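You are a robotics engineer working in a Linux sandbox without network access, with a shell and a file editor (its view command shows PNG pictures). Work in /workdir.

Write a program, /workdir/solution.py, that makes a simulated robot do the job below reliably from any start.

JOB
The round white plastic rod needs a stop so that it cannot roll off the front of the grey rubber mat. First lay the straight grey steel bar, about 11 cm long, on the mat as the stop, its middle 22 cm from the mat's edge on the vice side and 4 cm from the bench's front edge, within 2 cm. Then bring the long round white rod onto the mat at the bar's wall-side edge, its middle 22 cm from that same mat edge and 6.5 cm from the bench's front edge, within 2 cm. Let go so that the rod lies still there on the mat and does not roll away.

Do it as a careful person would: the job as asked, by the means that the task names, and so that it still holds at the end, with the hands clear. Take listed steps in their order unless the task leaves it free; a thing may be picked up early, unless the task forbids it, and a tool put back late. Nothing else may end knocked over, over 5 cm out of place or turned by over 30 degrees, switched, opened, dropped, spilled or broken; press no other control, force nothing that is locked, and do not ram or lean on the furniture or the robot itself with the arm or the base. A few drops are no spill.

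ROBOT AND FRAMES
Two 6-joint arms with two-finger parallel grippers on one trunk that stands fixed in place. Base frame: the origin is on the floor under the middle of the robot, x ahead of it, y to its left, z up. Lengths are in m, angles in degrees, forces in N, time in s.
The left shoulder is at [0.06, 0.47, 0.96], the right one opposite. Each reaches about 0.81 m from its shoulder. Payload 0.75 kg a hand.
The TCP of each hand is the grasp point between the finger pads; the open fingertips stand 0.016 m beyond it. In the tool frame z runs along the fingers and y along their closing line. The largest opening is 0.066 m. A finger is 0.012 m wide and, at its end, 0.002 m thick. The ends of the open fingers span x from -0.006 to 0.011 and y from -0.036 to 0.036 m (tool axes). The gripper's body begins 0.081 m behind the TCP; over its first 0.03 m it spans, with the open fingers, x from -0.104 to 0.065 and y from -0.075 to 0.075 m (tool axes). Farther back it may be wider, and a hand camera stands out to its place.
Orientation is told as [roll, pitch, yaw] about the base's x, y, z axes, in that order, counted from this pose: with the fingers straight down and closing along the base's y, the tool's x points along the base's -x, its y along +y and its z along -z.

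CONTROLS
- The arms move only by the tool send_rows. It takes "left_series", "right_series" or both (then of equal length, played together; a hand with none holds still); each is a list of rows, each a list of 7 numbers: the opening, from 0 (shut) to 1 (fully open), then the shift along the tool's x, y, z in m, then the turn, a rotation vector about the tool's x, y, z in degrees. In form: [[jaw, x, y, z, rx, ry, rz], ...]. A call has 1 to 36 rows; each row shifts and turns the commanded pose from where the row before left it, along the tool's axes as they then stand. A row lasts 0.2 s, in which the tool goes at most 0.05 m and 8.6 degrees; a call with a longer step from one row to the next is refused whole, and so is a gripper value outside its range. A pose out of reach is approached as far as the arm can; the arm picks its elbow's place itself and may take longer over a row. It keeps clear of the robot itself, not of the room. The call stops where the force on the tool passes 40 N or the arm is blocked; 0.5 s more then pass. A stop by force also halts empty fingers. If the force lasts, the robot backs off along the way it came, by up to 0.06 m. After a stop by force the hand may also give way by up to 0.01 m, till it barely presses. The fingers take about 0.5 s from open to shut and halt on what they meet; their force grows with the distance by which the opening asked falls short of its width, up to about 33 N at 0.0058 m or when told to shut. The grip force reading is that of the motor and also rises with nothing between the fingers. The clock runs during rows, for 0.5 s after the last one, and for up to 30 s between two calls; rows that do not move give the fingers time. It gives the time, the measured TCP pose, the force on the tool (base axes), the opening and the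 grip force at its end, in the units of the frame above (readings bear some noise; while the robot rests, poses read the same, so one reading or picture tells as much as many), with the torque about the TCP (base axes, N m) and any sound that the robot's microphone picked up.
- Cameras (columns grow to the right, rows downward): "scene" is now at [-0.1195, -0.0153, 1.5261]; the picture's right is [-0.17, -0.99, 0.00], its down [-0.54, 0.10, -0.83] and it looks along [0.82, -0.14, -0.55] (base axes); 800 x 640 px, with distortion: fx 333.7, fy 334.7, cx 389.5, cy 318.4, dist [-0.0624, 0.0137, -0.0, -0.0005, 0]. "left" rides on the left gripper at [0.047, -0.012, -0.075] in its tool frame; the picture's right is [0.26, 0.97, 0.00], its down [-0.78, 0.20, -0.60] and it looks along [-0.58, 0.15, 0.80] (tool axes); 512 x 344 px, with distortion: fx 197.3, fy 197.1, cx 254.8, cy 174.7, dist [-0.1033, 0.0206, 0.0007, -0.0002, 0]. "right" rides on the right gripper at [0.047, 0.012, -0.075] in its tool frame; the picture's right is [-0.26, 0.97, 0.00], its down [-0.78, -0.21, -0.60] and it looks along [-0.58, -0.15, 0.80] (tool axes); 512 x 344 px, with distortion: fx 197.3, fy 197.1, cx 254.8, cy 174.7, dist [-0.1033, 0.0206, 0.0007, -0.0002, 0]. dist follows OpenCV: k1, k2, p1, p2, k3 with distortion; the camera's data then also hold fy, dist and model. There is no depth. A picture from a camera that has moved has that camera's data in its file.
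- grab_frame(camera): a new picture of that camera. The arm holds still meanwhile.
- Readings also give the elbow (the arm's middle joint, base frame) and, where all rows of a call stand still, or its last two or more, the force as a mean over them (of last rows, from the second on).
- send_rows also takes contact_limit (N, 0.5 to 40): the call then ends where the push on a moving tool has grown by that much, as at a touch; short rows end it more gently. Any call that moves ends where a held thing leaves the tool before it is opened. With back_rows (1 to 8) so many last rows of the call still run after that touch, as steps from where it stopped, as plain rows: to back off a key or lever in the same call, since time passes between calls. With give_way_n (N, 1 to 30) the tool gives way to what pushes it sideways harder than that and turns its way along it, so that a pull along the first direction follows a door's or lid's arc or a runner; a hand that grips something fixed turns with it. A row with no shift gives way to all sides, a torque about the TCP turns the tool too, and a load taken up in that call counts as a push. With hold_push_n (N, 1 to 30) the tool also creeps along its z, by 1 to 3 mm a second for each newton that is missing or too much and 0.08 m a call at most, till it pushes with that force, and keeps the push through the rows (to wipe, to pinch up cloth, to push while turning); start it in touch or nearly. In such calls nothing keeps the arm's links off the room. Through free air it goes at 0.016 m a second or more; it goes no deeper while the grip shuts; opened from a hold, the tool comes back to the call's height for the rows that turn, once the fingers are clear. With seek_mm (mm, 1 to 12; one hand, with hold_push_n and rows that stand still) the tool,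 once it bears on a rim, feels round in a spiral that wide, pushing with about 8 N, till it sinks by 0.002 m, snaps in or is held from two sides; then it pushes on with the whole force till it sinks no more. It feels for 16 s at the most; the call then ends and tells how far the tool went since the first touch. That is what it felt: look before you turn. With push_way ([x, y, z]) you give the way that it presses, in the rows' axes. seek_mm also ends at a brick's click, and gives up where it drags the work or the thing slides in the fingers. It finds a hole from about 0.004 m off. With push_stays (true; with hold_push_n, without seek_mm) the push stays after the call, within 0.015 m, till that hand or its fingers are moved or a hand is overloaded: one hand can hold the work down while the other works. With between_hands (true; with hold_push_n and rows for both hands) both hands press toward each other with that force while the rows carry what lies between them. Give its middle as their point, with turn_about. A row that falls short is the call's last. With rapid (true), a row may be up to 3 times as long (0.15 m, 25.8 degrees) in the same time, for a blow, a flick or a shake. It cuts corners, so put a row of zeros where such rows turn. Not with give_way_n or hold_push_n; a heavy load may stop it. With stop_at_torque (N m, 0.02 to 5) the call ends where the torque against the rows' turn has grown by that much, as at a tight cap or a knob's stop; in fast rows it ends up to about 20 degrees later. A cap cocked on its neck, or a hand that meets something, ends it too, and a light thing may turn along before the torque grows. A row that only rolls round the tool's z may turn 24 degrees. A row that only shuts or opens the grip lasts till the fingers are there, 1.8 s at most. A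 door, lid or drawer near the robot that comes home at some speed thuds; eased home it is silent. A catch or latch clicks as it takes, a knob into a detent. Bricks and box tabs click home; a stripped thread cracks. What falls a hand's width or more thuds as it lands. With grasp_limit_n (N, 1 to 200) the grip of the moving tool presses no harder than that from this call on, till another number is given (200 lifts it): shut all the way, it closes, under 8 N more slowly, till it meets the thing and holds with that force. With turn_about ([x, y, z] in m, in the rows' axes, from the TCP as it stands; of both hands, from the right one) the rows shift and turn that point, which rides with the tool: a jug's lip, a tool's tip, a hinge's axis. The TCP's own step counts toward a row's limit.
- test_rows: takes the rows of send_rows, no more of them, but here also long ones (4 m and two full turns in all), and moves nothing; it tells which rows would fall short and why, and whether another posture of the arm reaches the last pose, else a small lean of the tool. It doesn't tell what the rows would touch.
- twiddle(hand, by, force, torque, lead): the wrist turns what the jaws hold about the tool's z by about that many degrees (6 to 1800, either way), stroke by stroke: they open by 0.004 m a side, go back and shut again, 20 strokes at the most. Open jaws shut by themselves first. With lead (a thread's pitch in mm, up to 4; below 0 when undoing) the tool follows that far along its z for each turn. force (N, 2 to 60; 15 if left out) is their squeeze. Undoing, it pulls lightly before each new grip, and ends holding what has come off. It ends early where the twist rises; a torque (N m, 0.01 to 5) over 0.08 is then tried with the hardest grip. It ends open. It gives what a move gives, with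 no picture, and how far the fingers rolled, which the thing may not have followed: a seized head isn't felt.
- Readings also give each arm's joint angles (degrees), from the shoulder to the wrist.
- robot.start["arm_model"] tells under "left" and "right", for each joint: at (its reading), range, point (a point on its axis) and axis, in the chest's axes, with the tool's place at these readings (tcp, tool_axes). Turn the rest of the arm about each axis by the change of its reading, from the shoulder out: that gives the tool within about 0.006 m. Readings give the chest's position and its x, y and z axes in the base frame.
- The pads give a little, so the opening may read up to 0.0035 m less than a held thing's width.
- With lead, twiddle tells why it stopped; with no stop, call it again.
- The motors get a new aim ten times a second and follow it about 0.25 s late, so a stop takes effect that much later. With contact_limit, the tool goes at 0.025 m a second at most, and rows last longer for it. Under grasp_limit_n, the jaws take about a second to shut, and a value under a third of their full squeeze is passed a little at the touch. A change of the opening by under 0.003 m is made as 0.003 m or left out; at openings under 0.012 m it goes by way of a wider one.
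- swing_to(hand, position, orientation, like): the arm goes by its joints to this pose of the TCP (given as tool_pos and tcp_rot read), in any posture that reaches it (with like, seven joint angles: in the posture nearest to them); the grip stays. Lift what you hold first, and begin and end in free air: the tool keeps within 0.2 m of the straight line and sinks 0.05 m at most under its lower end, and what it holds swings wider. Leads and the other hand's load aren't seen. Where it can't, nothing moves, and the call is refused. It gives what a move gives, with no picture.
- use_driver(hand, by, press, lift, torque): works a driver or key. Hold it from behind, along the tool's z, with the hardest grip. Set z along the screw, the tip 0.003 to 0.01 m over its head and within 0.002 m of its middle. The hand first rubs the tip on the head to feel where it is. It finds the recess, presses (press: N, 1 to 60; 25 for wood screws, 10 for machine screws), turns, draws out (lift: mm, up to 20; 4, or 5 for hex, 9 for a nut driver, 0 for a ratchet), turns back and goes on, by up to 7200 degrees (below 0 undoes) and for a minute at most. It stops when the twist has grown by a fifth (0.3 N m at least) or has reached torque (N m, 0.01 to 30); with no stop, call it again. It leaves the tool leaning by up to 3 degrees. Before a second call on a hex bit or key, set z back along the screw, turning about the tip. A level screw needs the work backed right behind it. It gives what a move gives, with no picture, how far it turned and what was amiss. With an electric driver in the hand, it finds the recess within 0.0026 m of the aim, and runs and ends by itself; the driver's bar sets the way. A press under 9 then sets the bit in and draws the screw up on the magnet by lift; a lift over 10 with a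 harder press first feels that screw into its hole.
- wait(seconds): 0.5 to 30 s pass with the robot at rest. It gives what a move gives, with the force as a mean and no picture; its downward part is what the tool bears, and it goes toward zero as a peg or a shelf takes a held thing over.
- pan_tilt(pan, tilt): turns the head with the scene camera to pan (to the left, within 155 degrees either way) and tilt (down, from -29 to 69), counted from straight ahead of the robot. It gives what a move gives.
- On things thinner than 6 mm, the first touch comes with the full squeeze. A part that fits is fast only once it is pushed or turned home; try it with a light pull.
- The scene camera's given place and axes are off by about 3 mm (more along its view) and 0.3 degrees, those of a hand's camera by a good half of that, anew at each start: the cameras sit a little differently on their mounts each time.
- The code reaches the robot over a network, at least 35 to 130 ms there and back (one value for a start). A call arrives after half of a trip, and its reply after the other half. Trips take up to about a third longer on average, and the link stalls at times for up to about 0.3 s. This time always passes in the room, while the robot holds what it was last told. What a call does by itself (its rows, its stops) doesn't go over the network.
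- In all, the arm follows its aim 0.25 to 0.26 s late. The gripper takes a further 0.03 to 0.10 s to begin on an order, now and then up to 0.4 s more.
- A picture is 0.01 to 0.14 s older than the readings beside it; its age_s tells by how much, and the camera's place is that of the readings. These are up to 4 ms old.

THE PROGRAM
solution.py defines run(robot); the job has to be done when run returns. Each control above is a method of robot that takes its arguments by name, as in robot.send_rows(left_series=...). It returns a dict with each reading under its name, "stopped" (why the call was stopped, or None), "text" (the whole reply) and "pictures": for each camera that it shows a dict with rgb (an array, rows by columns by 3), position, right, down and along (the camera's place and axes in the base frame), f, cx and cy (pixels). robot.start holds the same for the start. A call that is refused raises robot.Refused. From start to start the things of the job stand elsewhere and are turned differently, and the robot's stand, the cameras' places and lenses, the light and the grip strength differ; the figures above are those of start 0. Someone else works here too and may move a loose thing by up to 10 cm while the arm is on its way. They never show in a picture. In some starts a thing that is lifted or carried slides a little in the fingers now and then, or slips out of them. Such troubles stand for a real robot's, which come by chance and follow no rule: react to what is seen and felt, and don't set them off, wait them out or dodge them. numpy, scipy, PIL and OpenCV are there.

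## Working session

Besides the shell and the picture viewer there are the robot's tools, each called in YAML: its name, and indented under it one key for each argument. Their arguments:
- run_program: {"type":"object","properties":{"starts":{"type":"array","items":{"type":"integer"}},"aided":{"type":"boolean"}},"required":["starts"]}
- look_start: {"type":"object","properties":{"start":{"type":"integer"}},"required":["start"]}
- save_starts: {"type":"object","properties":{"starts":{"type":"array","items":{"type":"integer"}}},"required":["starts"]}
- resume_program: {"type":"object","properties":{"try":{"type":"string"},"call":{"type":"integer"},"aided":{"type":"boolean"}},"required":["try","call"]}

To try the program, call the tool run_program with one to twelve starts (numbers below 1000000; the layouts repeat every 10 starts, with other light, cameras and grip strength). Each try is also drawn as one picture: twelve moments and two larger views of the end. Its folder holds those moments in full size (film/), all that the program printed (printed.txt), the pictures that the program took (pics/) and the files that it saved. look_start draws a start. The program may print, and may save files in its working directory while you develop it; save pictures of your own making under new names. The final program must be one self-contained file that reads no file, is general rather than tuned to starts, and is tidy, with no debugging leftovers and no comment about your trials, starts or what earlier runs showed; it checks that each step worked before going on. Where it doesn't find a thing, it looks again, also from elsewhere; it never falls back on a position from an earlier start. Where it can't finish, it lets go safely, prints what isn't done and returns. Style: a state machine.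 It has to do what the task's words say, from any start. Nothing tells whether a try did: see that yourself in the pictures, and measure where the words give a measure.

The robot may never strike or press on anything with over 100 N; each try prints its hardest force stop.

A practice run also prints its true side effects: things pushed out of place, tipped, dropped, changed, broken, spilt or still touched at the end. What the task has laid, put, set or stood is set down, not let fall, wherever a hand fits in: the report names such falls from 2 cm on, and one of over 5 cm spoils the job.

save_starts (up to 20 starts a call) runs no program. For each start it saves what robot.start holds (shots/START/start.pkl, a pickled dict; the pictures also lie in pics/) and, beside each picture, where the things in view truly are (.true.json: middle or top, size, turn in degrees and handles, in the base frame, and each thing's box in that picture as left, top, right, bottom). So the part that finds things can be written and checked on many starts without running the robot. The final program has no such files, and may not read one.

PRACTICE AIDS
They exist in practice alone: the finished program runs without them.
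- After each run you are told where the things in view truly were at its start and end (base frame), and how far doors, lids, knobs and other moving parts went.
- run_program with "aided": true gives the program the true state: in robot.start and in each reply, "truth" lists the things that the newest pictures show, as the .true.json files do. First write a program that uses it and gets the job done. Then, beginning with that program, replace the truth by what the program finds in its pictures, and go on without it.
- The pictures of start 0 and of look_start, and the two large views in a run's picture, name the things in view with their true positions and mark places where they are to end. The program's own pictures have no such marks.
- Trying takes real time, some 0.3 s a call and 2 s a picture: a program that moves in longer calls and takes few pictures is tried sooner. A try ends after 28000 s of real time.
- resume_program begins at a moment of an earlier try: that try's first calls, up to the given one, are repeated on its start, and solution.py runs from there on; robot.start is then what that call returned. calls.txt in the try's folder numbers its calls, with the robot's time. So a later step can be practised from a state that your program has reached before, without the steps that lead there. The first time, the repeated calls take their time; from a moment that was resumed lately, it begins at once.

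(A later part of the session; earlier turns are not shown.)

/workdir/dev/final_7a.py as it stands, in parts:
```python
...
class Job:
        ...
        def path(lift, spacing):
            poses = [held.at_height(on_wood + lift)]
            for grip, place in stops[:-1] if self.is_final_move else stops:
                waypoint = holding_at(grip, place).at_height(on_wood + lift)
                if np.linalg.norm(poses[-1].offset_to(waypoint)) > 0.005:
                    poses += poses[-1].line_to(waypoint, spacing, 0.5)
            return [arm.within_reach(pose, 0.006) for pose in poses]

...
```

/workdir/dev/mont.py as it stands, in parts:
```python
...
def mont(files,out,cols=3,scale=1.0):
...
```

run_program:
  starts: [80,81,82,83,84,85,86,87,88,89]

```text
start 80: the program ran to its end; ended at 400 s after 241 calls; force stops 1, the hardest at 40 N; side effects: none; picture: runs/022_start80/film.png
truly, at the start (base frame, m): tarnished steel bar middle [0.451, 0.075, 0.889], turned -90.0 degrees; rubber bench mat top [0.425, -0.31, 0.888], turned -90.0 degrees; long white rod middle [0.376, 0.1, 0.884], turned -90.0 degrees; throttle safety catch middle [0.493, -0.187, 0.948], turned to -0.0 degrees (shut 0.0, open 65.0); aluminium workpiece middle [0.33, 0.285, 1.023], turned -90.0 degrees; air hose coupler middle [0.48, -0.247, 0.908], turned -12.0 degrees; coupler locking sleeve middle [0.484, -0.226, 0.908], slid to -0.0 (shut 0.0, open 0.005); vice jaw middle [0.318, 0.288, 0.955], slid to -0.0004 (shut -0.036, open 0.07); throttle lever middle [0.501, -0.149, 0.942], turned to -0.0 degrees (shut 0.0, open 10.0); vice handle middle [0.224, 0.288, 0.933], turned to -39.4 degrees (shut 0.0, open 360.0); air die grinder middle [0.502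, -0.144, 0.912], turned -12.0 degrees; fine buffing disc middle [0.535, 0.007, 0.909], turned -12.0 degrees; grinder spindle middle [0.531, -0.014, 0.909], turned to 0.0 degrees (shut 0.0, open 360.0); vice tommy bar middle [0.222, 0.33, 0.882], slid to -0.0 (shut 0.0, open 0.132); rubber bench mat middle [0.58, -0.395, 0.884], turned -91.0 degrees; lamp power switch middle [0.329, -0.15, 0.767], turned to 14.0 degrees (shut -14.0, open 14.0)
truly, at the end (base frame, m): tarnished steel bar middle [0.39, -0.25, 0.897], turned -91.0 degrees; rubber bench mat top [0.425, -0.31, 0.888], turned -90.0 degrees; long white rod middle [0.413, -0.249, 0.892], turned -90.0 degrees; aluminium workpiece middle [0.33, 0.285, 1.023], turned -90.0 degrees; vice jaw middle [0.318, 0.288, 0.955], slid to -0.0004 (shut -0.036, open 0.07); vice handle middle [0.224, 0.288, 0.933], turned to -39.4 degrees (shut 0.0, open 360.0); vice tommy bar middle [0.222, 0.33, 0.882], slid to -0.0 (shut 0.0, open 0.132); air hose coupler middle [0.48, -0.247, 0.908], turned -12.0 degrees; coupler locking sleeve middle [0.484, -0.226, 0.908], slid to -0.0 (shut 0.0, open 0.005); rubber bench mat middle [0.58, -0.395, 0.884], turned -91.0 degrees; throttle safety catch middle [0.493, -0.187, 0.948], turned to -0.0 degrees (shut 0.0, open 65.0); chalk jar lid middle [0.643, 0.321, 0.933], turned -90.0 degrees; throttle lever middle [0.501, -0.149, 0.942], turned to -0.0 degrees (shut 0.0, open 10.0)
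truly, parts that move: throttle safety catch turns from 0 (shut) to 65 (open) degrees: -0 at the start, -0 to -0 on the way, -0 at the end; coupler locking sleeve slides from 0 (shut) to 5 (open) mm: -0 at the start, -0 to -0 on the way, -0 at the end; vice jaw slides from -36 (shut) to 70 (open) mm: -0.4 at the start, -0.4 to -0.4 on the way, -0.4 at the end; throttle lever turns from 0 (shut) to 10 (open) degrees: -0 at the start, -0 to -0 on the way, -0 at the end; vice handle turns from 0 (shut) to 360 (open) degrees: -39.4 at the start, -39.4 to -39.4 on the way, -39.4 at the end; grinder spindle turns from 0 (shut) to 360 (open) degrees: 0 at the start, 0 to 0 on the way, 0 at the end; vice tommy bar slides from 0 (shut) to 132 (open) mm: -0 at the start, -0 to -0 on the way, -0 at the end; lamp power switch turns from -14 (shut) to 14 (open) degrees: 14 at the start, 14 to 14 on the way, 14 at the end
APPROACH: the hand's camera does not find the steel bar where it was
APPROACH: the left arm was stopped: stopped in row 6 (left hand): the force on the tool passed its limit at 40 N (the readings are from after the stop); the commanded pose is now the measured one
APPROACH: the white rod is no longer where it was
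APPROACH: the white rod is no longer where it was
Done: the bar lies on the mat as the stop, and the rod lies still at its wall side.

start 81: the program ran to its end; ended at 227 s after 162 calls; force stops 0; side effects: none; picture: runs/022_start81/film.png
truly, at the start (base frame, m): tarnished steel bar middle [0.423, 0.394, 0.889], turned -90.0 degrees; rubber bench mat top [0.375, 0.04, 0.888], turned -90.0 degrees; long white rod middle [0.323, 0.42, 0.884], turned -90.0 degrees; aluminium workpiece middle [0.28, 0.635, 1.023], turned -90.0 degrees; vice jaw middle [0.268, 0.638, 0.955], slid to -0.0004 (shut -0.036, open 0.07); air hose middle [0.586, -0.411, 0.905]; vice handle middle [0.174, 0.638, 0.933], turned to -39.4 degrees (shut 0.0, open 360.0); red shop rag middle [0.617, -0.525, 0.891], its own corners [[0.518, -0.524, 0.882], [0.564, -0.55, 0.881], [0.716, -0.607, 0.883], [0.674, -0.412, 0.881]], 52% lying open; fine buffing disc middle [0.485, 0.357, 0.909], turned -12.0 degrees; rag can lid middle [0.599, 0.54, 1.064], turned -90.0 degrees; grinder spindle middle [0.481, 0.336, 0.909], turned to 0.0 degrees (shut 0.0, open 360.0); stainless rag can middle [0.599, 0.54, 0.971], turned -90.0 degrees; vice tommy bar middle [0.171, 0.68, 0.882], slid to -0.0 (shut 0.0, open 0.132); chalk jar lid middle [0.593, 0.671, 0.933], turned -90.0 degrees; steel bushing middle [0.575, 0.338, 0.888], turned -90.0 degrees; throttle lever middle [0.451, 0.201, 0.942], turned to -0.0 degrees (shut 0.0, open 10.0)
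truly, at the end (base frame, m): tarnished steel bar middle [0.342, 0.096, 0.897], turned -90.0 degrees; rubber bench mat top [0.375, 0.04, 0.888], turned -90.0 degrees; long white rod middle [0.362, 0.096, 0.892], turned -90.0 degrees; aluminium workpiece middle [0.28, 0.635, 1.023], turned -90.0 degrees; vice jaw middle [0.268, 0.638, 0.955], slid to -0.0004 (shut -0.036, open 0.07); vice handle middle [0.174, 0.638, 0.933], turned to -39.4 degrees (shut 0.0, open 360.0); fine buffing disc middle [0.485, 0.357, 0.909], turned -12.0 degrees; grinder spindle middle [0.481, 0.336, 0.909], turned to 0.0 degrees (shut 0.0, open 360.0); rag can lid middle [0.599, 0.54, 1.064], turned -90.0 degrees; vice tommy bar middle [0.171, 0.68, 0.882], slid to -0.0 (shut 0.0, open 0.132); stainless rag can middle [0.599, 0.54, 0.971], turned -90.0 degrees; throttle lever middle [0.451, 0.201, 0.942], turned to -0.0 degrees (shut 0.0, open 10.0); air die grinder middle [0.452, 0.207, 0.912], turned -12.0 degrees; air hose middle [0.586, -0.411, 0.905]; throttle safety catch middle [0.443, 0.163, 0.948], turned to -0.0 degrees (shut 0.0, open 65.0); steel bushing middle [0.575, 0.338, 0.888], turned -90.0 degrees
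truly, parts that move: vice jaw slides from -36 (shut) to 70 (open) mm: -0.4 at the start, -0.4 to -0.4 on the way, -0.4 at the end; vice handle turns from 0 (shut) to 360 (open) degrees: -39.4 at the start, -39.4 to -39.4 on the way, -39.4 at the end; grinder spindle turns from 0 (shut) to 360 (open) degrees: 0 at the start, 0 to 0 on the way, 0 at the end; vice tommy bar slides from 0 (shut) to 132 (open) mm: -0 at the start, -0 to -0 on the way, -0 at the end; throttle lever turns from 0 (shut) to 10 (open) degrees: -0 at the start, -0 to -0 on the way, -0 at the end; throttle safety catch turns from 0 (shut) to 65 (open) degrees: -0 at the start, -0 to -0 on the way, -0 at the end; lamp power switch turns from -14 (shut) to 14 (open) degrees: 14 at the start, 14 to 14 on the way, 14 at the end; coupler locking sleeve slides from 0 (shut) to 5 (open) mm: -0 at the start, -0 to -0 on the way, -0 at the end
Done: the bar lies on the mat as the stop, and the rod lies still at its wall side.

start 82: the program ran to its end; ended at 513 s after 302 calls; force stops 0; side effects: white rod on the floor; picture: runs/022_start82/film.png
truly, at the start (base frame, m): tarnished steel bar middle [0.46, 0.351, 0.889], turned -90.0 degrees; rubber bench mat top [0.425, -0.01, 0.888], turned -90.0 degrees; long white rod middle [0.386, 0.403, 0.884], turned -90.0 degrees; aluminium workpiece middle [0.33, 0.585, 1.023], turned -90.0 degrees; vice jaw middle [0.318, 0.588, 0.955], slid to -0.0004 (shut -0.036, open 0.07); vice handle middle [0.224, 0.588, 0.933], turned to -39.4 degrees (shut 0.0, open 360.0); air hose middle [0.636, -0.461, 0.905]; vice tommy bar middle [0.221, 0.63, 0.882], slid to -0.0 (shut 0.0, open 0.132); fine buffing disc middle [0.535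, 0.307, 0.909], turned -12.0 degrees; grinder spindle middle [0.531, 0.286, 0.909], turned to 0.0 degrees (shut 0.0, open 360.0); red shop rag middle [0.667, -0.575, 0.891], its own corners [[0.568, -0.574, 0.882], [0.614, -0.6, 0.881], [0.766, -0.657, 0.883], [0.724, -0.462, 0.881]], 52% lying open; rag can lid middle [0.65, 0.49, 1.064], turned -90.0 degrees; throttle lever middle [0.501, 0.151, 0.942], turned to -0.0 degrees (shut 0.0, open 10.0); air die grinder middle [0.502, 0.157, 0.912], turned -12.0 degrees; stainless rag can middle [0.65, 0.49, 0.971], turned -90.0 degrees; throttle safety catch middle [0.493, 0.113, 0.948], turned to -0.0 degrees (shut 0.0, open 65.0)
truly, at the end (base frame, m): tarnished steel bar middle [0.39, 0.046, 0.897], turned -89.0 degrees; rubber bench mat top [0.425, -0.01, 0.888], turned -90.0 degrees; aluminium workpiece middle [0.33, 0.585, 1.023], turned -90.0 degrees; vice jaw middle [0.318, 0.588, 0.955], slid to -0.0004 (shut -0.036, open 0.07); vice handle middle [0.224, 0.588, 0.933], turned to -39.4 degrees (shut 0.0, open 360.0); vice tommy bar middle [0.221, 0.63, 0.882], slid to -0.0 (shut 0.0, open 0.132); rag can lid middle [0.65, 0.49, 1.064], turned -90.0 degrees; fine buffing disc middle [0.535, 0.307, 0.909], turned -12.0 degrees; grinder spindle middle [0.531, 0.286, 0.909], turned to 0.0 degrees (shut 0.0, open 360.0); stainless rag can middle [0.65, 0.49, 0.971], turned -90.0 degrees; air hose middle [0.636, -0.461, 0.905]; throttle lever middle [0.501, 0.151, 0.942], turned to -0.0 degrees (shut 0.0, open 10.0); air die grinder middle [0.502, 0.157, 0.912], turned -12.0 degrees; chalk jar lid middle [0.643, 0.621, 0.933], turned -90.0 degrees
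truly, parts that move: vice jaw slides from -36 (shut) to 70 (open) mm: -0.4 at the start, -0.4 to -0.4 on the way, -0.4 at the end; vice handle turns from 0 (shut) to 360 (open) degrees: -39.4 at the start, -39.4 to -39.4 on the way, -39.4 at the end; vice tommy bar slides from 0 (shut) to 132 (open) mm: -0 at the start, -0 to -0 on the way, -0 at the end; grinder spindle turns from 0 (shut) to 360 (open) degrees: 0 at the start, 0 to 0 on the way, 0 at the end; throttle lever turns from 0 (shut) to 10 (open) degrees: -0 at the start, -0 to -0 on the way, -0 at the end; throttle safety catch turns from 0 (shut) to 65 (open) degrees: -0 at the start, -0 to -0 on the way, -0 at the end; lamp power switch turns from -14 (shut) to 14 (open) degrees: 14 at the start, 14 to 14 on the way, 14 at the end; coupler locking sleeve slides from 0 (shut) to 5 (open) mm: -0 at the start, -0 to -0 on the way, -0 at the end
APPROACH: the hand's camera does not find the steel bar where it was
CARRY: the left arm was stopped: stopped in row 7 (left hand): the held thing left the tool; the commanded pose is now the measured one
CARRY: the left arm was stopped: stopped in row 7 (left hand): the held thing left the tool; the commanded pose is now the measured one
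CARRY: the left arm was stopped: stopped in row 8 (left hand): the held thing left the tool; the commanded pose is now the measured one
CARRY: the left arm was stopped: stopped in row 6 (left hand): the held thing left the tool; the commanded pose is now the measured one
Not done: laying the white rod (the white rod is not found).

start 83: the program ran to its end; ended at 241 s after 166 calls; force stops 0; side effects: none; picture: runs/022_start83/film.png
truly, at the start (base frame, m): tarnished steel bar middle [0.402, 0.396, 0.889], turned -90.0 degrees; rubber bench mat top [0.375, 0.04, 0.888], turned -90.0 degrees; long white rod middle [0.319, 0.405, 0.884], turned -90.0 degrees; air hose middle [0.586, -0.411, 0.905]; red shop rag middle [0.617, -0.525, 0.891], its own corners [[0.518, -0.524, 0.882], [0.564, -0.55, 0.881], [0.716, -0.607, 0.883], [0.674, -0.412, 0.881]], 52% lying open; throttle lever middle [0.451, 0.201, 0.942], turned to -0.0 degrees (shut 0.0, open 10.0); air die grinder middle [0.452, 0.207, 0.912], turned -12.0 degrees; grinder spindle middle [0.481, 0.336, 0.909], turned to 0.0 degrees (shut 0.0, open 360.0); fine buffing disc middle [0.485, 0.357, 0.909], turned -12.0 degrees; coupler locking sleeve middle [0.434, 0.124, 0.908], slid to -0.0 (shut 0.0, open 0.005); aluminium workpiece middle [0.28, 0.635, 1.023], turned -90.0 degrees; air hose coupler middle [0.43, 0.103, 0.908], turned -12.0 degrees; oil bottle nozzle cap middle [0.643, 0.238, 1.03], turned -90.0 degrees; vice jaw middle [0.268, 0.638, 0.955], slid to -0.0004 (shut -0.036, open 0.07); rag can lid middle [0.599, 0.54, 1.064], turned -90.0 degrees; steel bushing middle [0.575, 0.338, 0.888], turned -90.0 degrees
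truly, at the end (base frame, m): tarnished steel bar middle [0.347, 0.098, 0.897], turned -89.0 degrees; rubber bench mat top [0.375, 0.04, 0.888], turned -90.0 degrees; long white rod middle [0.369, 0.098, 0.892], turned -87.0 degrees; aluminium workpiece middle [0.28, 0.635, 1.023], turned -90.0 degrees; vice jaw middle [0.268, 0.638, 0.955], slid to -0.0004 (shut -0.036, open 0.07); vice handle middle [0.174, 0.638, 0.933], turned to -39.4 degrees (shut 0.0, open 360.0); fine buffing disc middle [0.485, 0.357, 0.909], turned -12.0 degrees; grinder spindle middle [0.481, 0.336, 0.909], turned to 0.0 degrees (shut 0.0, open 360.0); rag can lid middle [0.599, 0.54, 1.064], turned -90.0 degrees; vice tommy bar middle [0.171, 0.68, 0.882], slid to -0.0 (shut 0.0, open 0.132); throttle lever middle [0.451, 0.201, 0.942], turned to -0.0 degrees (shut 0.0, open 10.0); stainless rag can middle [0.599, 0.54, 0.971], turned -90.0 degrees; air die grinder middle [0.452, 0.207, 0.912], turned -12.0 degrees; air hose middle [0.586, -0.411, 0.905]; throttle safety catch middle [0.443, 0.163, 0.948], turned to -0.0 degrees (shut 0.0, open 65.0); steel bushing middle [0.575, 0.338, 0.888], turned -90.0 degrees
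truly, parts that move: throttle lever turns from 0 (shut) to 10 (open) degrees: -0 at the start, -0 to -0 on the way, -0 at the end; grinder spindle turns from 0 (shut) to 360 (open) degrees: 0 at the start, 0 to 0 on the way, 0 at the end; coupler locking sleeve slides from 0 (shut) to 5 (open) mm: -0 at the start, -0 to -0 on the way, -0 at the end; vice jaw slides from -36 (shut) to 70 (open) mm: -0.4 at the start, -0.4 to -0.4 on the way, -0.4 at the end; vice handle turns from 0 (shut) to 360 (open) degrees: -39.4 at the start, -39.4 to -39.4 on the way, -39.4 at the end; vice tommy bar slides from 0 (shut) to 132 (open) mm: -0 at the start, -0 to -0 on the way, -0 at the end; throttle safety catch turns from 0 (shut) to 65 (open) degrees: -0 at the start, -0 to -0 on the way, -0 at the end; lamp power switch turns from -14 (shut) to 14 (open) degrees: 14 at the start, 14 to 14 on the way, 14 at the end
Done: the bar lies on the mat as the stop, and the rod lies still at its wall side.

start 84: the program ran to its end; ended at 440 s after 273 calls; force stops 0; side effects: none; picture: runs/022_start84/film.png
truly, at the start (base frame, m): tarnished steel bar middle [0.526, 0.238, 0.889], turned -90.0 degrees; rubber bench mat top [0.475, -0.16, 0.888], turned -90.0 degrees; long white rod middle [0.433, 0.232, 0.884], turned -90.0 degrees; throttle safety catch middle [0.543, -0.037, 0.948], turned to -0.0 degrees (shut 0.0, open 65.0); air hose coupler middle [0.53, -0.097, 0.908], turned -12.0 degrees; coupler locking sleeve middle [0.534, -0.076, 0.908], slid to -0.0 (shut 0.0, open 0.005); throttle lever middle [0.551, 0.001, 0.942], turned to -0.0 degrees (shut 0.0, open 10.0); lamp power switch middle [0.379, 0.0, 0.767], turned to 14.0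 degrees (shut -14.0, open 14.0); air die grinder middle [0.552, 0.006, 0.912], turned -12.0 degrees; aluminium workpiece middle [0.38, 0.435, 1.023], turned -90.0 degrees; vice tommy bar middle [0.272, 0.48, 0.882], slid to -0.0 (shut 0.0, open 0.132); vice handle middle [0.274, 0.438, 0.933], turned to -39.4 degrees (shut 0.0, open 360.0); vice jaw middle [0.369, 0.437, 0.955], slid to -0.0004 (shut -0.036, open 0.07); grinder spindle middle [0.581, 0.136, 0.909], turned to 0.0 degrees (shut 0.0, open 360.0); fine buffing disc middle [0.585, 0.157, 0.909], turned -12.0 degrees; rubber bench mat middle [0.63, -0.245, 0.884], turned -91.0 degrees
truly, at the end (base frame, m): tarnished steel bar middle [0.442, -0.103, 0.897], turned -92.0 degrees; rubber bench mat top [0.475, -0.16, 0.888], turned -90.0 degrees; long white rod middle [0.46, -0.102, 0.892], turned -93.0 degrees; aluminium workpiece middle [0.38, 0.435, 1.023], turned -90.0 degrees; vice jaw middle [0.369, 0.437, 0.955], slid to -0.0004 (shut -0.036, open 0.07); vice handle middle [0.274, 0.438, 0.933], turned to -39.4 degrees (shut 0.0, open 360.0); vice tommy bar middle [0.272, 0.48, 0.882], slid to -0.0 (shut 0.0, open 0.132); rag can lid middle [0.7, 0.339, 1.064], turned -90.0 degrees
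truly, parts that move: throttle safety catch turns from 0 (shut) to 65 (open) degrees: -0 at the start, -0 to -0 on the way, -0 at the end; coupler locking sleeve slides from 0 (shut) to 5 (open) mm: -0 at the start, -0 to -0 on the way, -0 at the end; throttle lever turns from 0 (shut) to 10 (open) degrees: -0 at the start, -0 to -0 on the way, -0 at the end; lamp power switch turns from -14 (shut) to 14 (open) degrees: 14 at the start, 14 to 14 on the way, 14 at the end; vice tommy bar slides from 0 (shut) to 132 (open) mm: -0 at the start, -0 to -0 on the way, -0 at the end; vice handle turns from 0 (shut) to 360 (open) degrees: -39.4 at the start, -39.4 to -39.4 on the way, -39.4 at the end; vice jaw slides from -36 (shut) to 70 (open) mm: -0.4 at the start, -0.4 to -0.4 on the way, -0.4 at the end; grinder spindle turns from 0 (shut) to 360 (open) degrees: 0 at the start, 0 to 0 on the way, 0 at the end
CARRY: the left arm was stopped: stopped in row 7 (left hand): the held thing left the tool; the commanded pose is now the measured one
CARRY: the left arm was stopped: stopped in row 5 (left hand): the held thing left the tool; the commanded pose is now the measured one
GRASP: the white rod is not in the fingers
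Done: the bar lies on the mat as the stop, and the rod lies still at its wall side.

start 85: the program ran to its end; ended at 174 s after 122 calls; force stops 0; side effects: none; picture: runs/022_start85/film.png
truly, at the start (base frame, m): tarnished steel bar middle [0.48, 0.384, 0.889], turned -90.0 degrees; rubber bench mat top [0.425, -0.01, 0.888], turned -90.0 degrees; long white rod middle [0.369, 0.405, 0.884], turned -90.0 degrees; air hose middle [0.636, -0.461, 0.905]; aluminium workpiece middle [0.33, 0.585, 1.023], turned -90.0 degrees; vice jaw middle [0.318, 0.588, 0.955], slid to -0.0004 (shut -0.036, open 0.07); red shop rag middle [0.667, -0.575, 0.891], its own corners [[0.568, -0.574, 0.882], [0.614, -0.6, 0.881], [0.766, -0.657, 0.883], [0.724, -0.462, 0.881]], 52% lying open; vice handle middle [0.224, 0.588, 0.933], turned to -39.4 degrees (shut 0.0, open 360.0); vice tommy bar middle [0.221, 0.63, 0.882], slid to -0.0 (shut 0.0, open 0.132); fine buffing disc middle [0.535, 0.307, 0.909], turned -12.0 degrees; grinder spindle middle [0.531, 0.286, 0.909], turned to 0.0 degrees (shut 0.0, open 360.0); throttle lever middle [0.501, 0.151, 0.942], turned to -0.0 degrees (shut 0.0, open 10.0); air die grinder middle [0.502, 0.157, 0.912], turned -12.0 degrees; rag can lid middle [0.65, 0.49, 1.064], turned -90.0 degrees; rubber bench mat middle [0.581, -0.094, 0.884], turned -91.0 degrees
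truly, at the end (base frame, m): tarnished steel bar middle [0.392, 0.047, 0.897], turned -88.0 degrees; rubber bench mat top [0.425, -0.01, 0.888], turned -90.0 degrees; long white rod middle [0.413, 0.051, 0.892], turned -89.0 degrees; aluminium workpiece middle [0.33, 0.585, 1.023], turned -90.0 degrees; vice jaw middle [0.318, 0.588, 0.955], slid to -0.0004 (shut -0.036, open 0.07); vice handle middle [0.224, 0.588, 0.933], turned to -39.4 degrees (shut 0.0, open 360.0); vice tommy bar middle [0.221, 0.63, 0.882], slid to -0.0 (shut 0.0, open 0.132); rag can lid middle [0.65, 0.49, 1.064], turned -90.0 degrees; fine buffing disc middle [0.535, 0.307, 0.909], turned -12.0 degrees; grinder spindle middle [0.531, 0.286, 0.909], turned to 0.0 degrees (shut 0.0, open 360.0); stainless rag can middle [0.65, 0.49, 0.971], turned -90.0 degrees; air hose middle [0.636, -0.461, 0.905]; throttle lever middle [0.501, 0.151, 0.942], turned to -0.0 degrees (shut 0.0, open 10.0); chalk jar lid middle [0.643, 0.621, 0.933], turned -90.0 degrees; air die grinder middle [0.502, 0.157, 0.912], turned -12.0 degrees
truly, parts that move: vice jaw slides from -36 (shut) to 70 (open) mm: -0.4 at the start, -0.4 to -0.4 on the way, -0.4 at the end; vice handle turns from 0 (shut) to 360 (open) degrees: -39.4 at the start, -39.4 to -39.4 on the way, -39.4 at the end; vice tommy bar slides from 0 (shut) to 132 (open) mm: -0 at the start, -0 to -0 on the way, -0 at the end; grinder spindle turns from 0 (shut) to 360 (open) degrees: 0 at the start, 0 to 0 on the way, 0 at the end; throttle lever turns from 0 (shut) to 10 (open) degrees: -0 at the start, -0 to -0 on the way, -0 at the end; throttle safety catch turns from 0 (shut) to 65 (open) degrees: -0 at the start, -0 to -0 on the way, -0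 at the end; coupler locking sleeve slides from 0 (shut) to 5 (open) mm: -0 at the start, -0 to -0 on the way, -0 at the end; lamp power switch turns from -14 (shut) to 14 (open) degrees: 14 at the start, 14 to 14 on the way, 14 at the end
Done: the bar lies on the mat as the stop, and the rod lies still at its wall side.

start 86: the program ran to its end; ended at 310 s after 204 calls; force stops 0; side effects: none; picture: runs/022_start86/film.png
truly, at the start (base frame, m): tarnished steel bar middle [0.51, 0.093, 0.889], turned -90.0 degrees; rubber bench mat top [0.475, -0.26, 0.888], turned -90.0 degrees; long white rod middle [0.445, 0.113, 0.884], turned -90.0 degrees; aluminium workpiece middle [0.38, 0.335, 1.023], turned -90.0 degrees; vice jaw middle [0.368, 0.338, 0.955], slid to -0.0004 (shut -0.036, open 0.07); throttle safety catch middle [0.543, -0.137, 0.948], turned to -0.0 degrees (shut 0.0, open 65.0); vice handle middle [0.274, 0.338, 0.933], turned to -39.4 degrees (shut 0.0, open 360.0); air hose coupler middle [0.53, -0.197, 0.908], turned -12.0 degrees; coupler locking sleeve middle [0.534, -0.176, 0.908], slid to -0.0 (shut 0.0, open 0.005); throttle lever middle [0.551, -0.099, 0.942], turned to -0.0 degrees (shut 0.0, open 10.0); fine buffing disc middle [0.585, 0.057, 0.909], turned -12.0 degrees; grinder spindle middle [0.581, 0.036, 0.909], turned to 0.0 degrees (shut 0.0, open 360.0); air die grinder middle [0.552, -0.093, 0.912], turned -12.0 degrees; lamp power switch middle [0.379, -0.1, 0.767], turned to 14.0 degrees (shut -14.0, open 14.0); vice tommy bar middle [0.271, 0.38, 0.882], slid to -0.0 (shut 0.0, open 0.132); steel bushing middle [0.675, 0.038, 0.888], turned -90.0 degrees
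truly, at the end (base frame, m): tarnished steel bar middle [0.444, -0.203, 0.897], turned -90.0 degrees; rubber bench mat top [0.475, -0.26, 0.888], turned -90.0 degrees; long white rod middle [0.463, -0.204, 0.892], turned -91.0 degrees; aluminium workpiece middle [0.38, 0.335, 1.023], turned -90.0 degrees; vice jaw middle [0.368, 0.338, 0.955], slid to -0.0004 (shut -0.036, open 0.07); vice handle middle [0.274, 0.338, 0.933], turned to -39.4 degrees (shut 0.0, open 360.0); vice tommy bar middle [0.271, 0.38, 0.882], slid to -0.0 (shut 0.0, open 0.132); air hose coupler middle [0.53, -0.197, 0.908], turned -12.0 degrees
truly, parts that move: vice jaw slides from -36 (shut) to 70 (open) mm: -0.4 at the start, -0.4 to -0.4 on the way, -0.4 at the end; throttle safety catch turns from 0 (shut) to 65 (open) degrees: -0 at the start, -0 to -0 on the way, -0 at the end; vice handle turns from 0 (shut) to 360 (open) degrees: -39.4 at the start, -39.4 to -39.4 on the way, -39.4 at the end; coupler locking sleeve slides from 0 (shut) to 5 (open) mm: -0 at the start, -0 to -0 on the way, -0 at the end; throttle lever turns from 0 (shut) to 10 (open) degrees: -0 at the start, -0 to -0 on the way, -0 at the end; grinder spindle turns from 0 (shut) to 360 (open) degrees: 0 at the start, 0 to 0 on the way, 0 at the end; lamp power switch turns from -14 (shut) to 14 (open) degrees: 14 at the start, 14 to 14 on the way, 14 at the end; vice tommy bar slides from 0 (shut) to 132 (open) mm: -0 at the start, -0 to -0 on the way, -0 at the end
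Done: the bar lies on the mat as the stop, and the rod lies still at its wall side.

start 87: the program ran to its end; ended at 184 s after 129 calls; force stops 0; side effects: none; picture: runs/022_start87/film.png
truly, at the start (base frame, m): tarnished steel bar middle [0.351, 0.471, 0.889], turned -90.0 degrees; rubber bench mat top [0.325, 0.04, 0.888], turned -90.0 degrees; long white rod middle [0.281, 0.452, 0.884], turned -90.0 degrees; air hose middle [0.536, -0.411, 0.905]; red shop rag middle [0.567, -0.525, 0.891], its own corners [[0.468, -0.524, 0.882], [0.514, -0.55, 0.881], [0.666, -0.607, 0.883], [0.624, -0.412, 0.881]], 52% lying open; fine buffing disc middle [0.435, 0.357, 0.909], turned -12.0 degrees; grinder spindle middle [0.431, 0.336, 0.909], turned to 0.0 degrees (shut 0.0, open 360.0); aluminium workpiece middle [0.23, 0.635, 1.023], turned -90.0 degrees; rag can lid middle [0.549, 0.54, 1.064], turned -90.0 degrees; throttle lever middle [0.401, 0.201, 0.942], turned to -0.0 degrees (shut 0.0, open 10.0); air die grinder middle [0.402, 0.207, 0.912], turned -12.0 degrees; throttle safety catch middle [0.393, 0.163, 0.948], turned to -0.0 degrees (shut 0.0, open 65.0); vice jaw middle [0.218, 0.638, 0.955], slid to -0.0004 (shut -0.036, open 0.07); stainless rag can middle [0.549, 0.54, 0.971], turned -90.0 degrees; steel bushing middle [0.525, 0.338, 0.888], turned -90.0 degrees; oil bottle nozzle cap middle [0.593, 0.238, 1.03], turned -90.0 degrees
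truly, at the end (base frame, m): tarnished steel bar middle [0.292, 0.098, 0.897], turned -89.0 degrees; rubber bench mat top [0.325, 0.04, 0.888], turned -90.0 degrees; long white rod middle [0.316, 0.098, 0.892], turned -89.0 degrees; aluminium workpiece middle [0.23, 0.635, 1.023], turned -90.0 degrees; vice jaw middle [0.218, 0.638, 0.955], slid to -0.0004 (shut -0.036, open 0.07); rag can lid middle [0.549, 0.54, 1.064], turned -90.0 degrees; fine buffing disc middle [0.435, 0.357, 0.909], turned -12.0 degrees; grinder spindle middle [0.431, 0.336, 0.909], turned to 0.0 degrees (shut 0.0, open 360.0); vice handle middle [0.124, 0.638, 0.933], turned to -39.4 degrees (shut 0.0, open 360.0); stainless rag can middle [0.549, 0.54, 0.971], turned -90.0 degrees; air hose middle [0.536, -0.411, 0.905]; throttle lever middle [0.401, 0.201, 0.942], turned to -0.0 degrees (shut 0.0, open 10.0); air die grinder middle [0.402, 0.207, 0.912], turned -12.0 degrees; vice tommy bar middle [0.121, 0.68, 0.882], slid to -0.0 (shut 0.0, open 0.132); steel bushing middle [0.525, 0.338, 0.888], turned -90.0 degrees; throttle safety catch middle [0.393, 0.163, 0.948], turned to -0.0 degrees (shut 0.0, open 65.0)
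truly, parts that move: grinder spindle turns from 0 (shut) to 360 (open) degrees: 0 at the start, 0 to 0 on the way, 0 at the end; throttle lever turns from 0 (shut) to 10 (open) degrees: -0 at the start, -0 to -0 on the way, -0 at the end; throttle safety catch turns from 0 (shut) to 65 (open) degrees: -0 at the start, -0 to -0 on the way, -0 at the end; vice jaw slides from -36 (shut) to 70 (open) mm: -0.4 at the start, -0.4 to -0.4 on the way, -0.4 at the end; vice handle turns from 0 (shut) to 360 (open) degrees: -39.4 at the start, -39.4 to -39.4 on the way, -39.4 at the end; vice tommy bar slides from 0 (shut) to 132 (open) mm: -0 at the start, -0 to -0 on the way, -0 at the end; lamp power switch turns from -14 (shut) to 14 (open) degrees: 14 at the start, 14 to 14 on the way, 14 at the end; coupler locking sleeve slides from 0 (shut) to 5 (open) mm: -0 at the start, -0 to -0 on the way, -0 at the end
Done: the bar lies on the mat as the stop, and the rod lies still at its wall side.

start 88: the program ran to its end; ended at 50 s after 28 calls; force stops 0; side effects: none; picture: runs/022_start88/film.png
truly, at the start (base frame, m): tarnished steel bar middle [0.45, 0.152, 0.889], turned -90.0 degrees; rubber bench mat top [0.475, -0.26, 0.888], turned -90.0 degrees; long white rod middle [0.42, 0.109, 0.884], turned -90.0 degrees; aluminium workpiece middle [0.38, 0.335, 1.023], turned -90.0 degrees; vice jaw middle [0.368, 0.338, 0.955], slid to -0.0004 (shut -0.036, open 0.07); vice handle middle [0.274, 0.338, 0.933], turned to -39.4 degrees (shut 0.0, open 360.0); fine buffing disc middle [0.585, 0.057, 0.909], turned -12.0 degrees; grinder spindle middle [0.581, 0.036, 0.909], turned to 0.0 degrees (shut 0.0, open 360.0); throttle safety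 catch middle [0.543, -0.137, 0.948], turned to -0.0 degrees (shut 0.0, open 65.0); air hose coupler middle [0.53, -0.197, 0.908], turned -12.0 degrees; coupler locking sleeve middle [0.534, -0.176, 0.908], slid to -0.0 (shut 0.0, open 0.005); throttle lever middle [0.551, -0.099, 0.942], turned to -0.0 degrees (shut 0.0, open 10.0); vice tommy bar middle [0.271, 0.38, 0.882], slid to -0.0 (shut 0.0, open 0.132); air die grinder middle [0.552, -0.093, 0.912], turned -12.0 degrees; lamp power switch middle [0.379, -0.1, 0.767], turned to 14.0 degrees (shut -14.0, open 14.0); steel bushing middle [0.675, 0.038, 0.888], turned -90.0 degrees
truly, at the end (base frame, m): tarnished steel bar middle [0.45, 0.152, 0.889], turned -90.0 degrees; rubber bench mat top [0.475, -0.26, 0.888], turned -90.0 degrees; long white rod middle [0.42, 0.109, 0.884], turned -90.0 degrees; aluminium workpiece middle [0.38, 0.335, 1.023], turned -90.0 degrees; vice jaw middle [0.368, 0.338, 0.955], slid to -0.0004 (shut -0.036, open 0.07); vice handle middle [0.274, 0.338, 0.933], turned to -39.4 degrees (shut 0.0, open 360.0); vice tommy bar middle [0.271, 0.38, 0.882], slid to -0.0 (shut 0.0, open 0.132); air hose coupler middle [0.53, -0.197, 0.908], turned -12.0 degrees
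truly, parts that move: vice jaw slides from -36 (shut) to 70 (open) mm: -0.4 at the start, -0.4 to -0.4 on the way, -0.4 at the end; vice handle turns from 0 (shut) to 360 (open) degrees: -39.4 at the start, -39.4 to -39.4 on the way, -39.4 at the end; grinder spindle turns from 0 (shut) to 360 (open) degrees: 0 at the start, 0 to 0 on the way, 0 at the end; throttle safety catch turns from 0 (shut) to 65 (open) degrees: -0 at the start, -0 to -0 on the way, -0 at the end; coupler locking sleeve slides from 0 (shut) to 5 (open) mm: -0 at the start, -0 to -0 on the way, -0 at the end; throttle lever turns from 0 (shut) to 10 (open) degrees: -0 at the start, -0 to -0 on the way, -0 at the end; vice tommy bar slides from 0 (shut) to 132 (open) mm: -0 at the start, -0 to -0 on the way, -0 at the end; lamp power switch turns from -14 (shut) to 14 (open) degrees: 14 at the start, 14 to 14 on the way, 14 at the end
Not done: laying the steel bar and the white rod (the steel bar is not found).

start 89: the simulator could not run this start; take another
```

View /workdir/runs/022_start82/film.png

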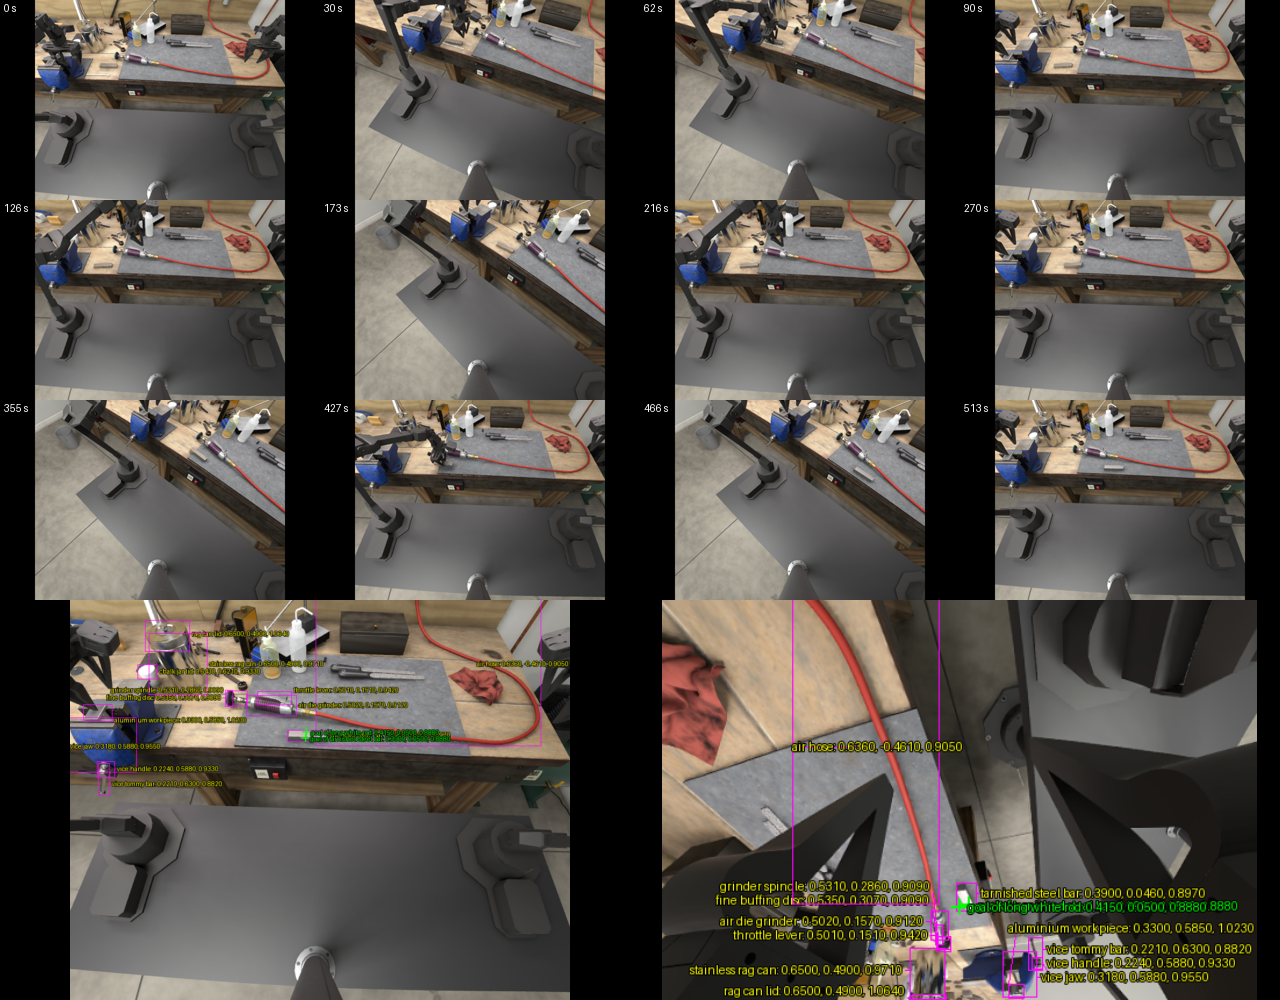

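View /workdir/runs/022_start88/film.png

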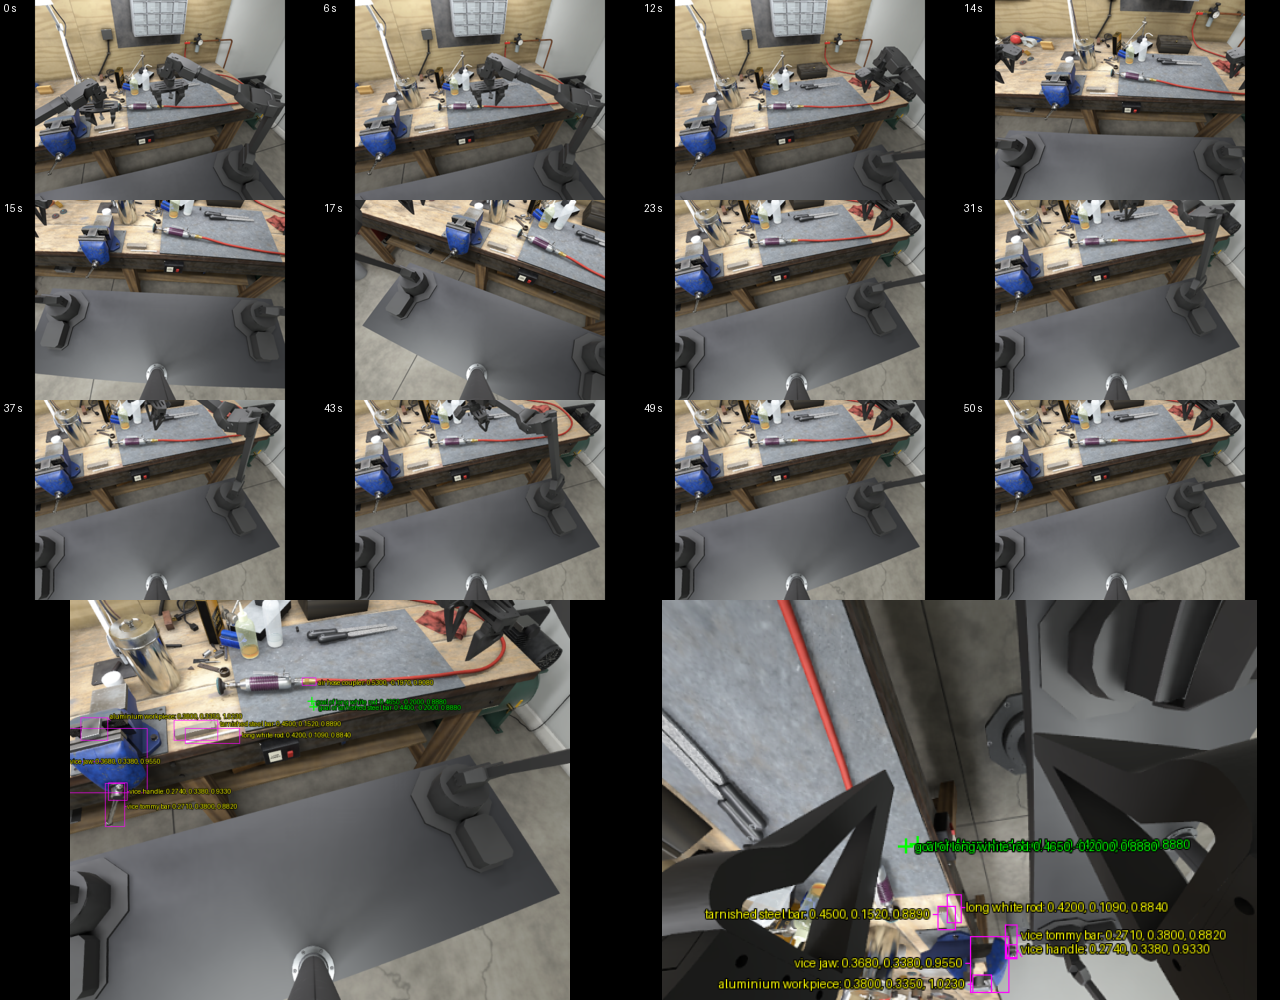

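```bash
cd /workdir && ls runs/022_start82 runs/022_start82/pics runs/022_start88/pics; head -c 2500 runs/022_start82/calls.txt; cat dev/mont.py
```

```text
runs/022_start82:
calls.txt
film
film.png
pics
printed.txt
solution.py

runs/022_start82/pics:
000_left.json
000_left.png
000_right.json
000_right.png
000_scene.json
000_scene.png
010_scene.json
010_scene.png
012_scene.json
012_scene.png
016_left.json
016_left.png
020_left.json
020_left.png
027_scene.json
027_scene.png
031_left.json
031_left.png
035_left.json
035_left.png
037_left.json
037_left.png
060_scene.json
060_scene.png
063_scene.json
063_scene.png
066_scene.json
066_scene.png
070_left.json
070_left.png
074_left.json
074_left.png
077_left.json
077_left.png
081_left.json
081_left.png
085_left.json
085_left.png
088_left.json
088_left.png
096_left.json
096_left.png
099_left.json
099_left.png
101_left.json
101_left.png
124_scene.json
124_scene.png
126_scene.json
126_scene.png
128_scene.json
128_scene.png
131_left.json
131_left.png
135_left.json
135_left.png
138_left.json
138_left.png
142_left.json
142_left.png
145_left.json
145_left.png
148_left.json
148_left.png
155_left.json
155_left.png
159_left.json
159_left.png
161_left.json
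161_left.png
183_scene.json
183_scene.png
185_scene.json
185_scene.png
187_scene.json
187_scene.png
190_left.json
190_left.png
193_left.json
193_left.png
197_left.json
197_left.png
200_left.json
200_left.png
203_left.json
203_left.png
207_left.json
207_left.png
213_left.json
213_left.png
217_left.json
217_left.png
219_left.json
219_left.png
241_scene.json
241_scene.png
243_scene.json
243_scene.png
245_scene.json
245_scene.png
248_left.json
248_left.png
251_left.json
251_left.png
254_left.json
254_left.png
258_left.json
258_left.png
261_left.json
261_left.png
264_left.json
264_left.png
271_left.json
271_left.png
274_left.json
274_left.png
276_left.json
276_left.png
313_scene.json
313_scene.png
315_scene.json
315_scene.png
317_scene.json
317_scene.png
320_left.json
320_left.png
323_left.json
323_left.png
326_left.json
326_left.png
329_left.json
329_left.png
333_left.json
333_left.png
336_left.json
336_left.png

runs/022_start88/pics:
000_left.json
000_left.png
000_right.json
000_right.png
000_scene.json
000_scene.png
009_scene.json
009_scene.png
011_scene.json
011_scene.png
013_scene.json
013_scene.png
016_scene.json
016_scene.png
019_right.json
019_right.png
023_right.json
023_right.png
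027_right.json
027_right.png
031_right.json
031_right.png
1 1.4 s send_rows
2 6.0 s send_rows
3 6.9 s swing_to
4 8.4 s send_rows
5 13.1 s send_rows
6 13.9 s swing_to
7 15.1 s pan_tilt
8 15.2 s grab_frame
9 16.7 s pan_tilt
10 16.8 s grab_frame
11 24.3 s send_rows
12 26.3 s send_rows
13 26.3 s grab_frame
14 27.8 s send_rows
15 29.8 s send_rows
16 29.9 s grab_frame
17 32.0 s send_rows
18 34.2 s send_rows
19 36.4 s send_rows
20 37.2 s swing_to
21 38.3 s pan_tilt
22 38.4 s grab_frame
23 44.9 s send_rows
24 46.9 s send_rows
25 47.0 s grab_frame
26 48.4 s send_rows
27 50.5 s send_rows
28 50.5 s grab_frame
29 51.9 s send_rows
30 52.0 s grab_frame
31 53.7 s send_rows
32 54.9 s send_rows
33 56.1 s send_rows
34 57.3 s send_rows
35 58.5 s send_rows
36 59.6 s send_rows
37 60.8 s send_rows
38 62.0 s send_rows
39 63.0 s send_rows
40 64.2 s send_rows
41 65.8 s send_rows
42 67.2 s send_rows
43 69.8 s send_rows
44 71.8 s send_rows
45 74.0 s send_rows
46 76.0 s send_rows
47 76.9 s swing_to
48 78.0 s pan_tilt
49 78.0 s grab_frame
50 83.8 s pan_tilt
51 83.9 s grab_frame
52 90.0 s pan_tilt
53 90.0 s grab_frame
54 96.8 s send_rows
55 98.6 s send_rows
56 98.7 s grab_frame
57 101.7 s send_rows
58 103.5 s send_rows
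59 103.6 s grab_frame
60 106.6 s send_rows
61 108.4 s send_rows
62 108.5 s grab_frame
63 111.5 s send_rows
64 113.3 s send_rows
65 113.4 s grab_frame
66 116.4 s send_rows
67 118.2 s send_rows
68 118.3 s grab_frame
69 121.4 s send_rows
70 123.2 s send_rows
71 123.3 s grab_frame
72 126.3 s send_rows
73 129.3 s send_rows
74 130.1 s swing_to
75 132.2 s send_rows
76 134.4 s send_rows
77 134.5 s grab_frame
78 136.0 s send_rows
79 138.0 s send_rows
80 138.0 s grab_frame
81 139.4 s send_rows
82 139.5 s grab_frame
83 141.1 s send_rows
84 142.3 s send_rows
85 143.5 s send_rows
86 144.7 s send_rows
87 145.8 s send_rows
88 147.0 s send_rows
89 148.2 s send_rows
90 149.4 s send_rows
91 150.6 s send_rows
92 151.6 s send_rows
93 152.8 s send_rows
94 154.4 s send_rows
95 155.6 s send_rows
96 158.1 s send_rows
97 160.3 s send_rows
98 162.5 s send_rows
99 164.7 s send_rows
100 165.6 s swing_to
101 166.9 s pan_tilt
102 166.9 s grab_frame
103 172.5 s pan_tilt
104 172.6 s grab_frame
105 178.7 s pan_tilt
106 178.8 s grab_frame
107 185.9 s send_rows
108 187.7 s send_rows
109 187.8 s grab_frame
110 190.9 s send_rows
111 192.7 s send_rows
112 192.8 s grab_frame
113 195.6 s send_rows
114 197.4 s send_rows
115 197.5 s grab_frame
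116 200.7 s send_rows
117 202.5 s send_rows
118 202.6 s grab_frame
119 206.0 s send_rows
120 207.8 s send_rows
121 207.8 s grabimport sys
from PIL import Image, ImageDraw
def mont(files,out,cols=3,scale=1.0):
    ims=[Image.open(f).convert('RGB') if isinstance(f,str) else Image.fromarray(f) for f in files]
    ims=[i.resize((int(i.width*scale),int(i.height*scale)),Image.LANCZOS) for i in ims]
    w=max(i.width for i in ims);h=max(i.height for i in ims)
    M=Image.new('RGB',(w*cols,h*((len(ims)+cols-1)//cols)))
    for k,i in enumerate(ims):
        if isinstance(files[k],str): ImageDraw.Draw(i).text((3,3),'/'.join(files[k].split('/')[-3::2]),fill=(255,255,0))
        M.paste(i,((k%cols)*w,(k//cols)*h))
    M.save(out)
if __name__=='__main__': mont(sys.argv[4:],sys.argv[1],int(sys.argv[2]),float(sys.argv[3]))
```

```bash
cd /workdir && python - <<'E'
import sys; sys.path.insert(0,'dev')
from PIL import Image
from mont import mont
import numpy as np
p='runs/022_start82/pics/'
def crop(f,box,s=3):
    im=Image.open(f).convert('RGB').crop(box); return np.array(im.resize((im.width*s,im.height*s),Image.LANCZOS))
import json
def around(f,pt,w=85,h=57,s=3):
    j=json.load(open(f.replace('.png','.json')))
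    d=np.array(pt)-j['position']; x=d@j['right']/(d@j['along']); y=d@j['down']/(d@j['along'])
    u=int(j['f']*x+j['cx']); v=int(j['f']*y+j['cy'])
    return crop(f,(u-w,v-h,u+w,v+h),s)
pt=(0.42,0.37,0.88)
mont([around(p+'012_scene.png',pt),around(p+'027_scene.png',pt),around(p+'060_scene.png',pt),p+'031_left.png',p+'037_left.png',p+'070_left.png'],'pics/m.png',3)
p='runs/022_start88/pics/'
pt=(0.45,0.13,0.88)
mont([around(p+n+'_scene.png',pt) for n in ('011','013','016')]+[p+n+'_right.png' for n in ('019','023','027')],'pics/m2.png',3)
E
```

```text
(no output)
```

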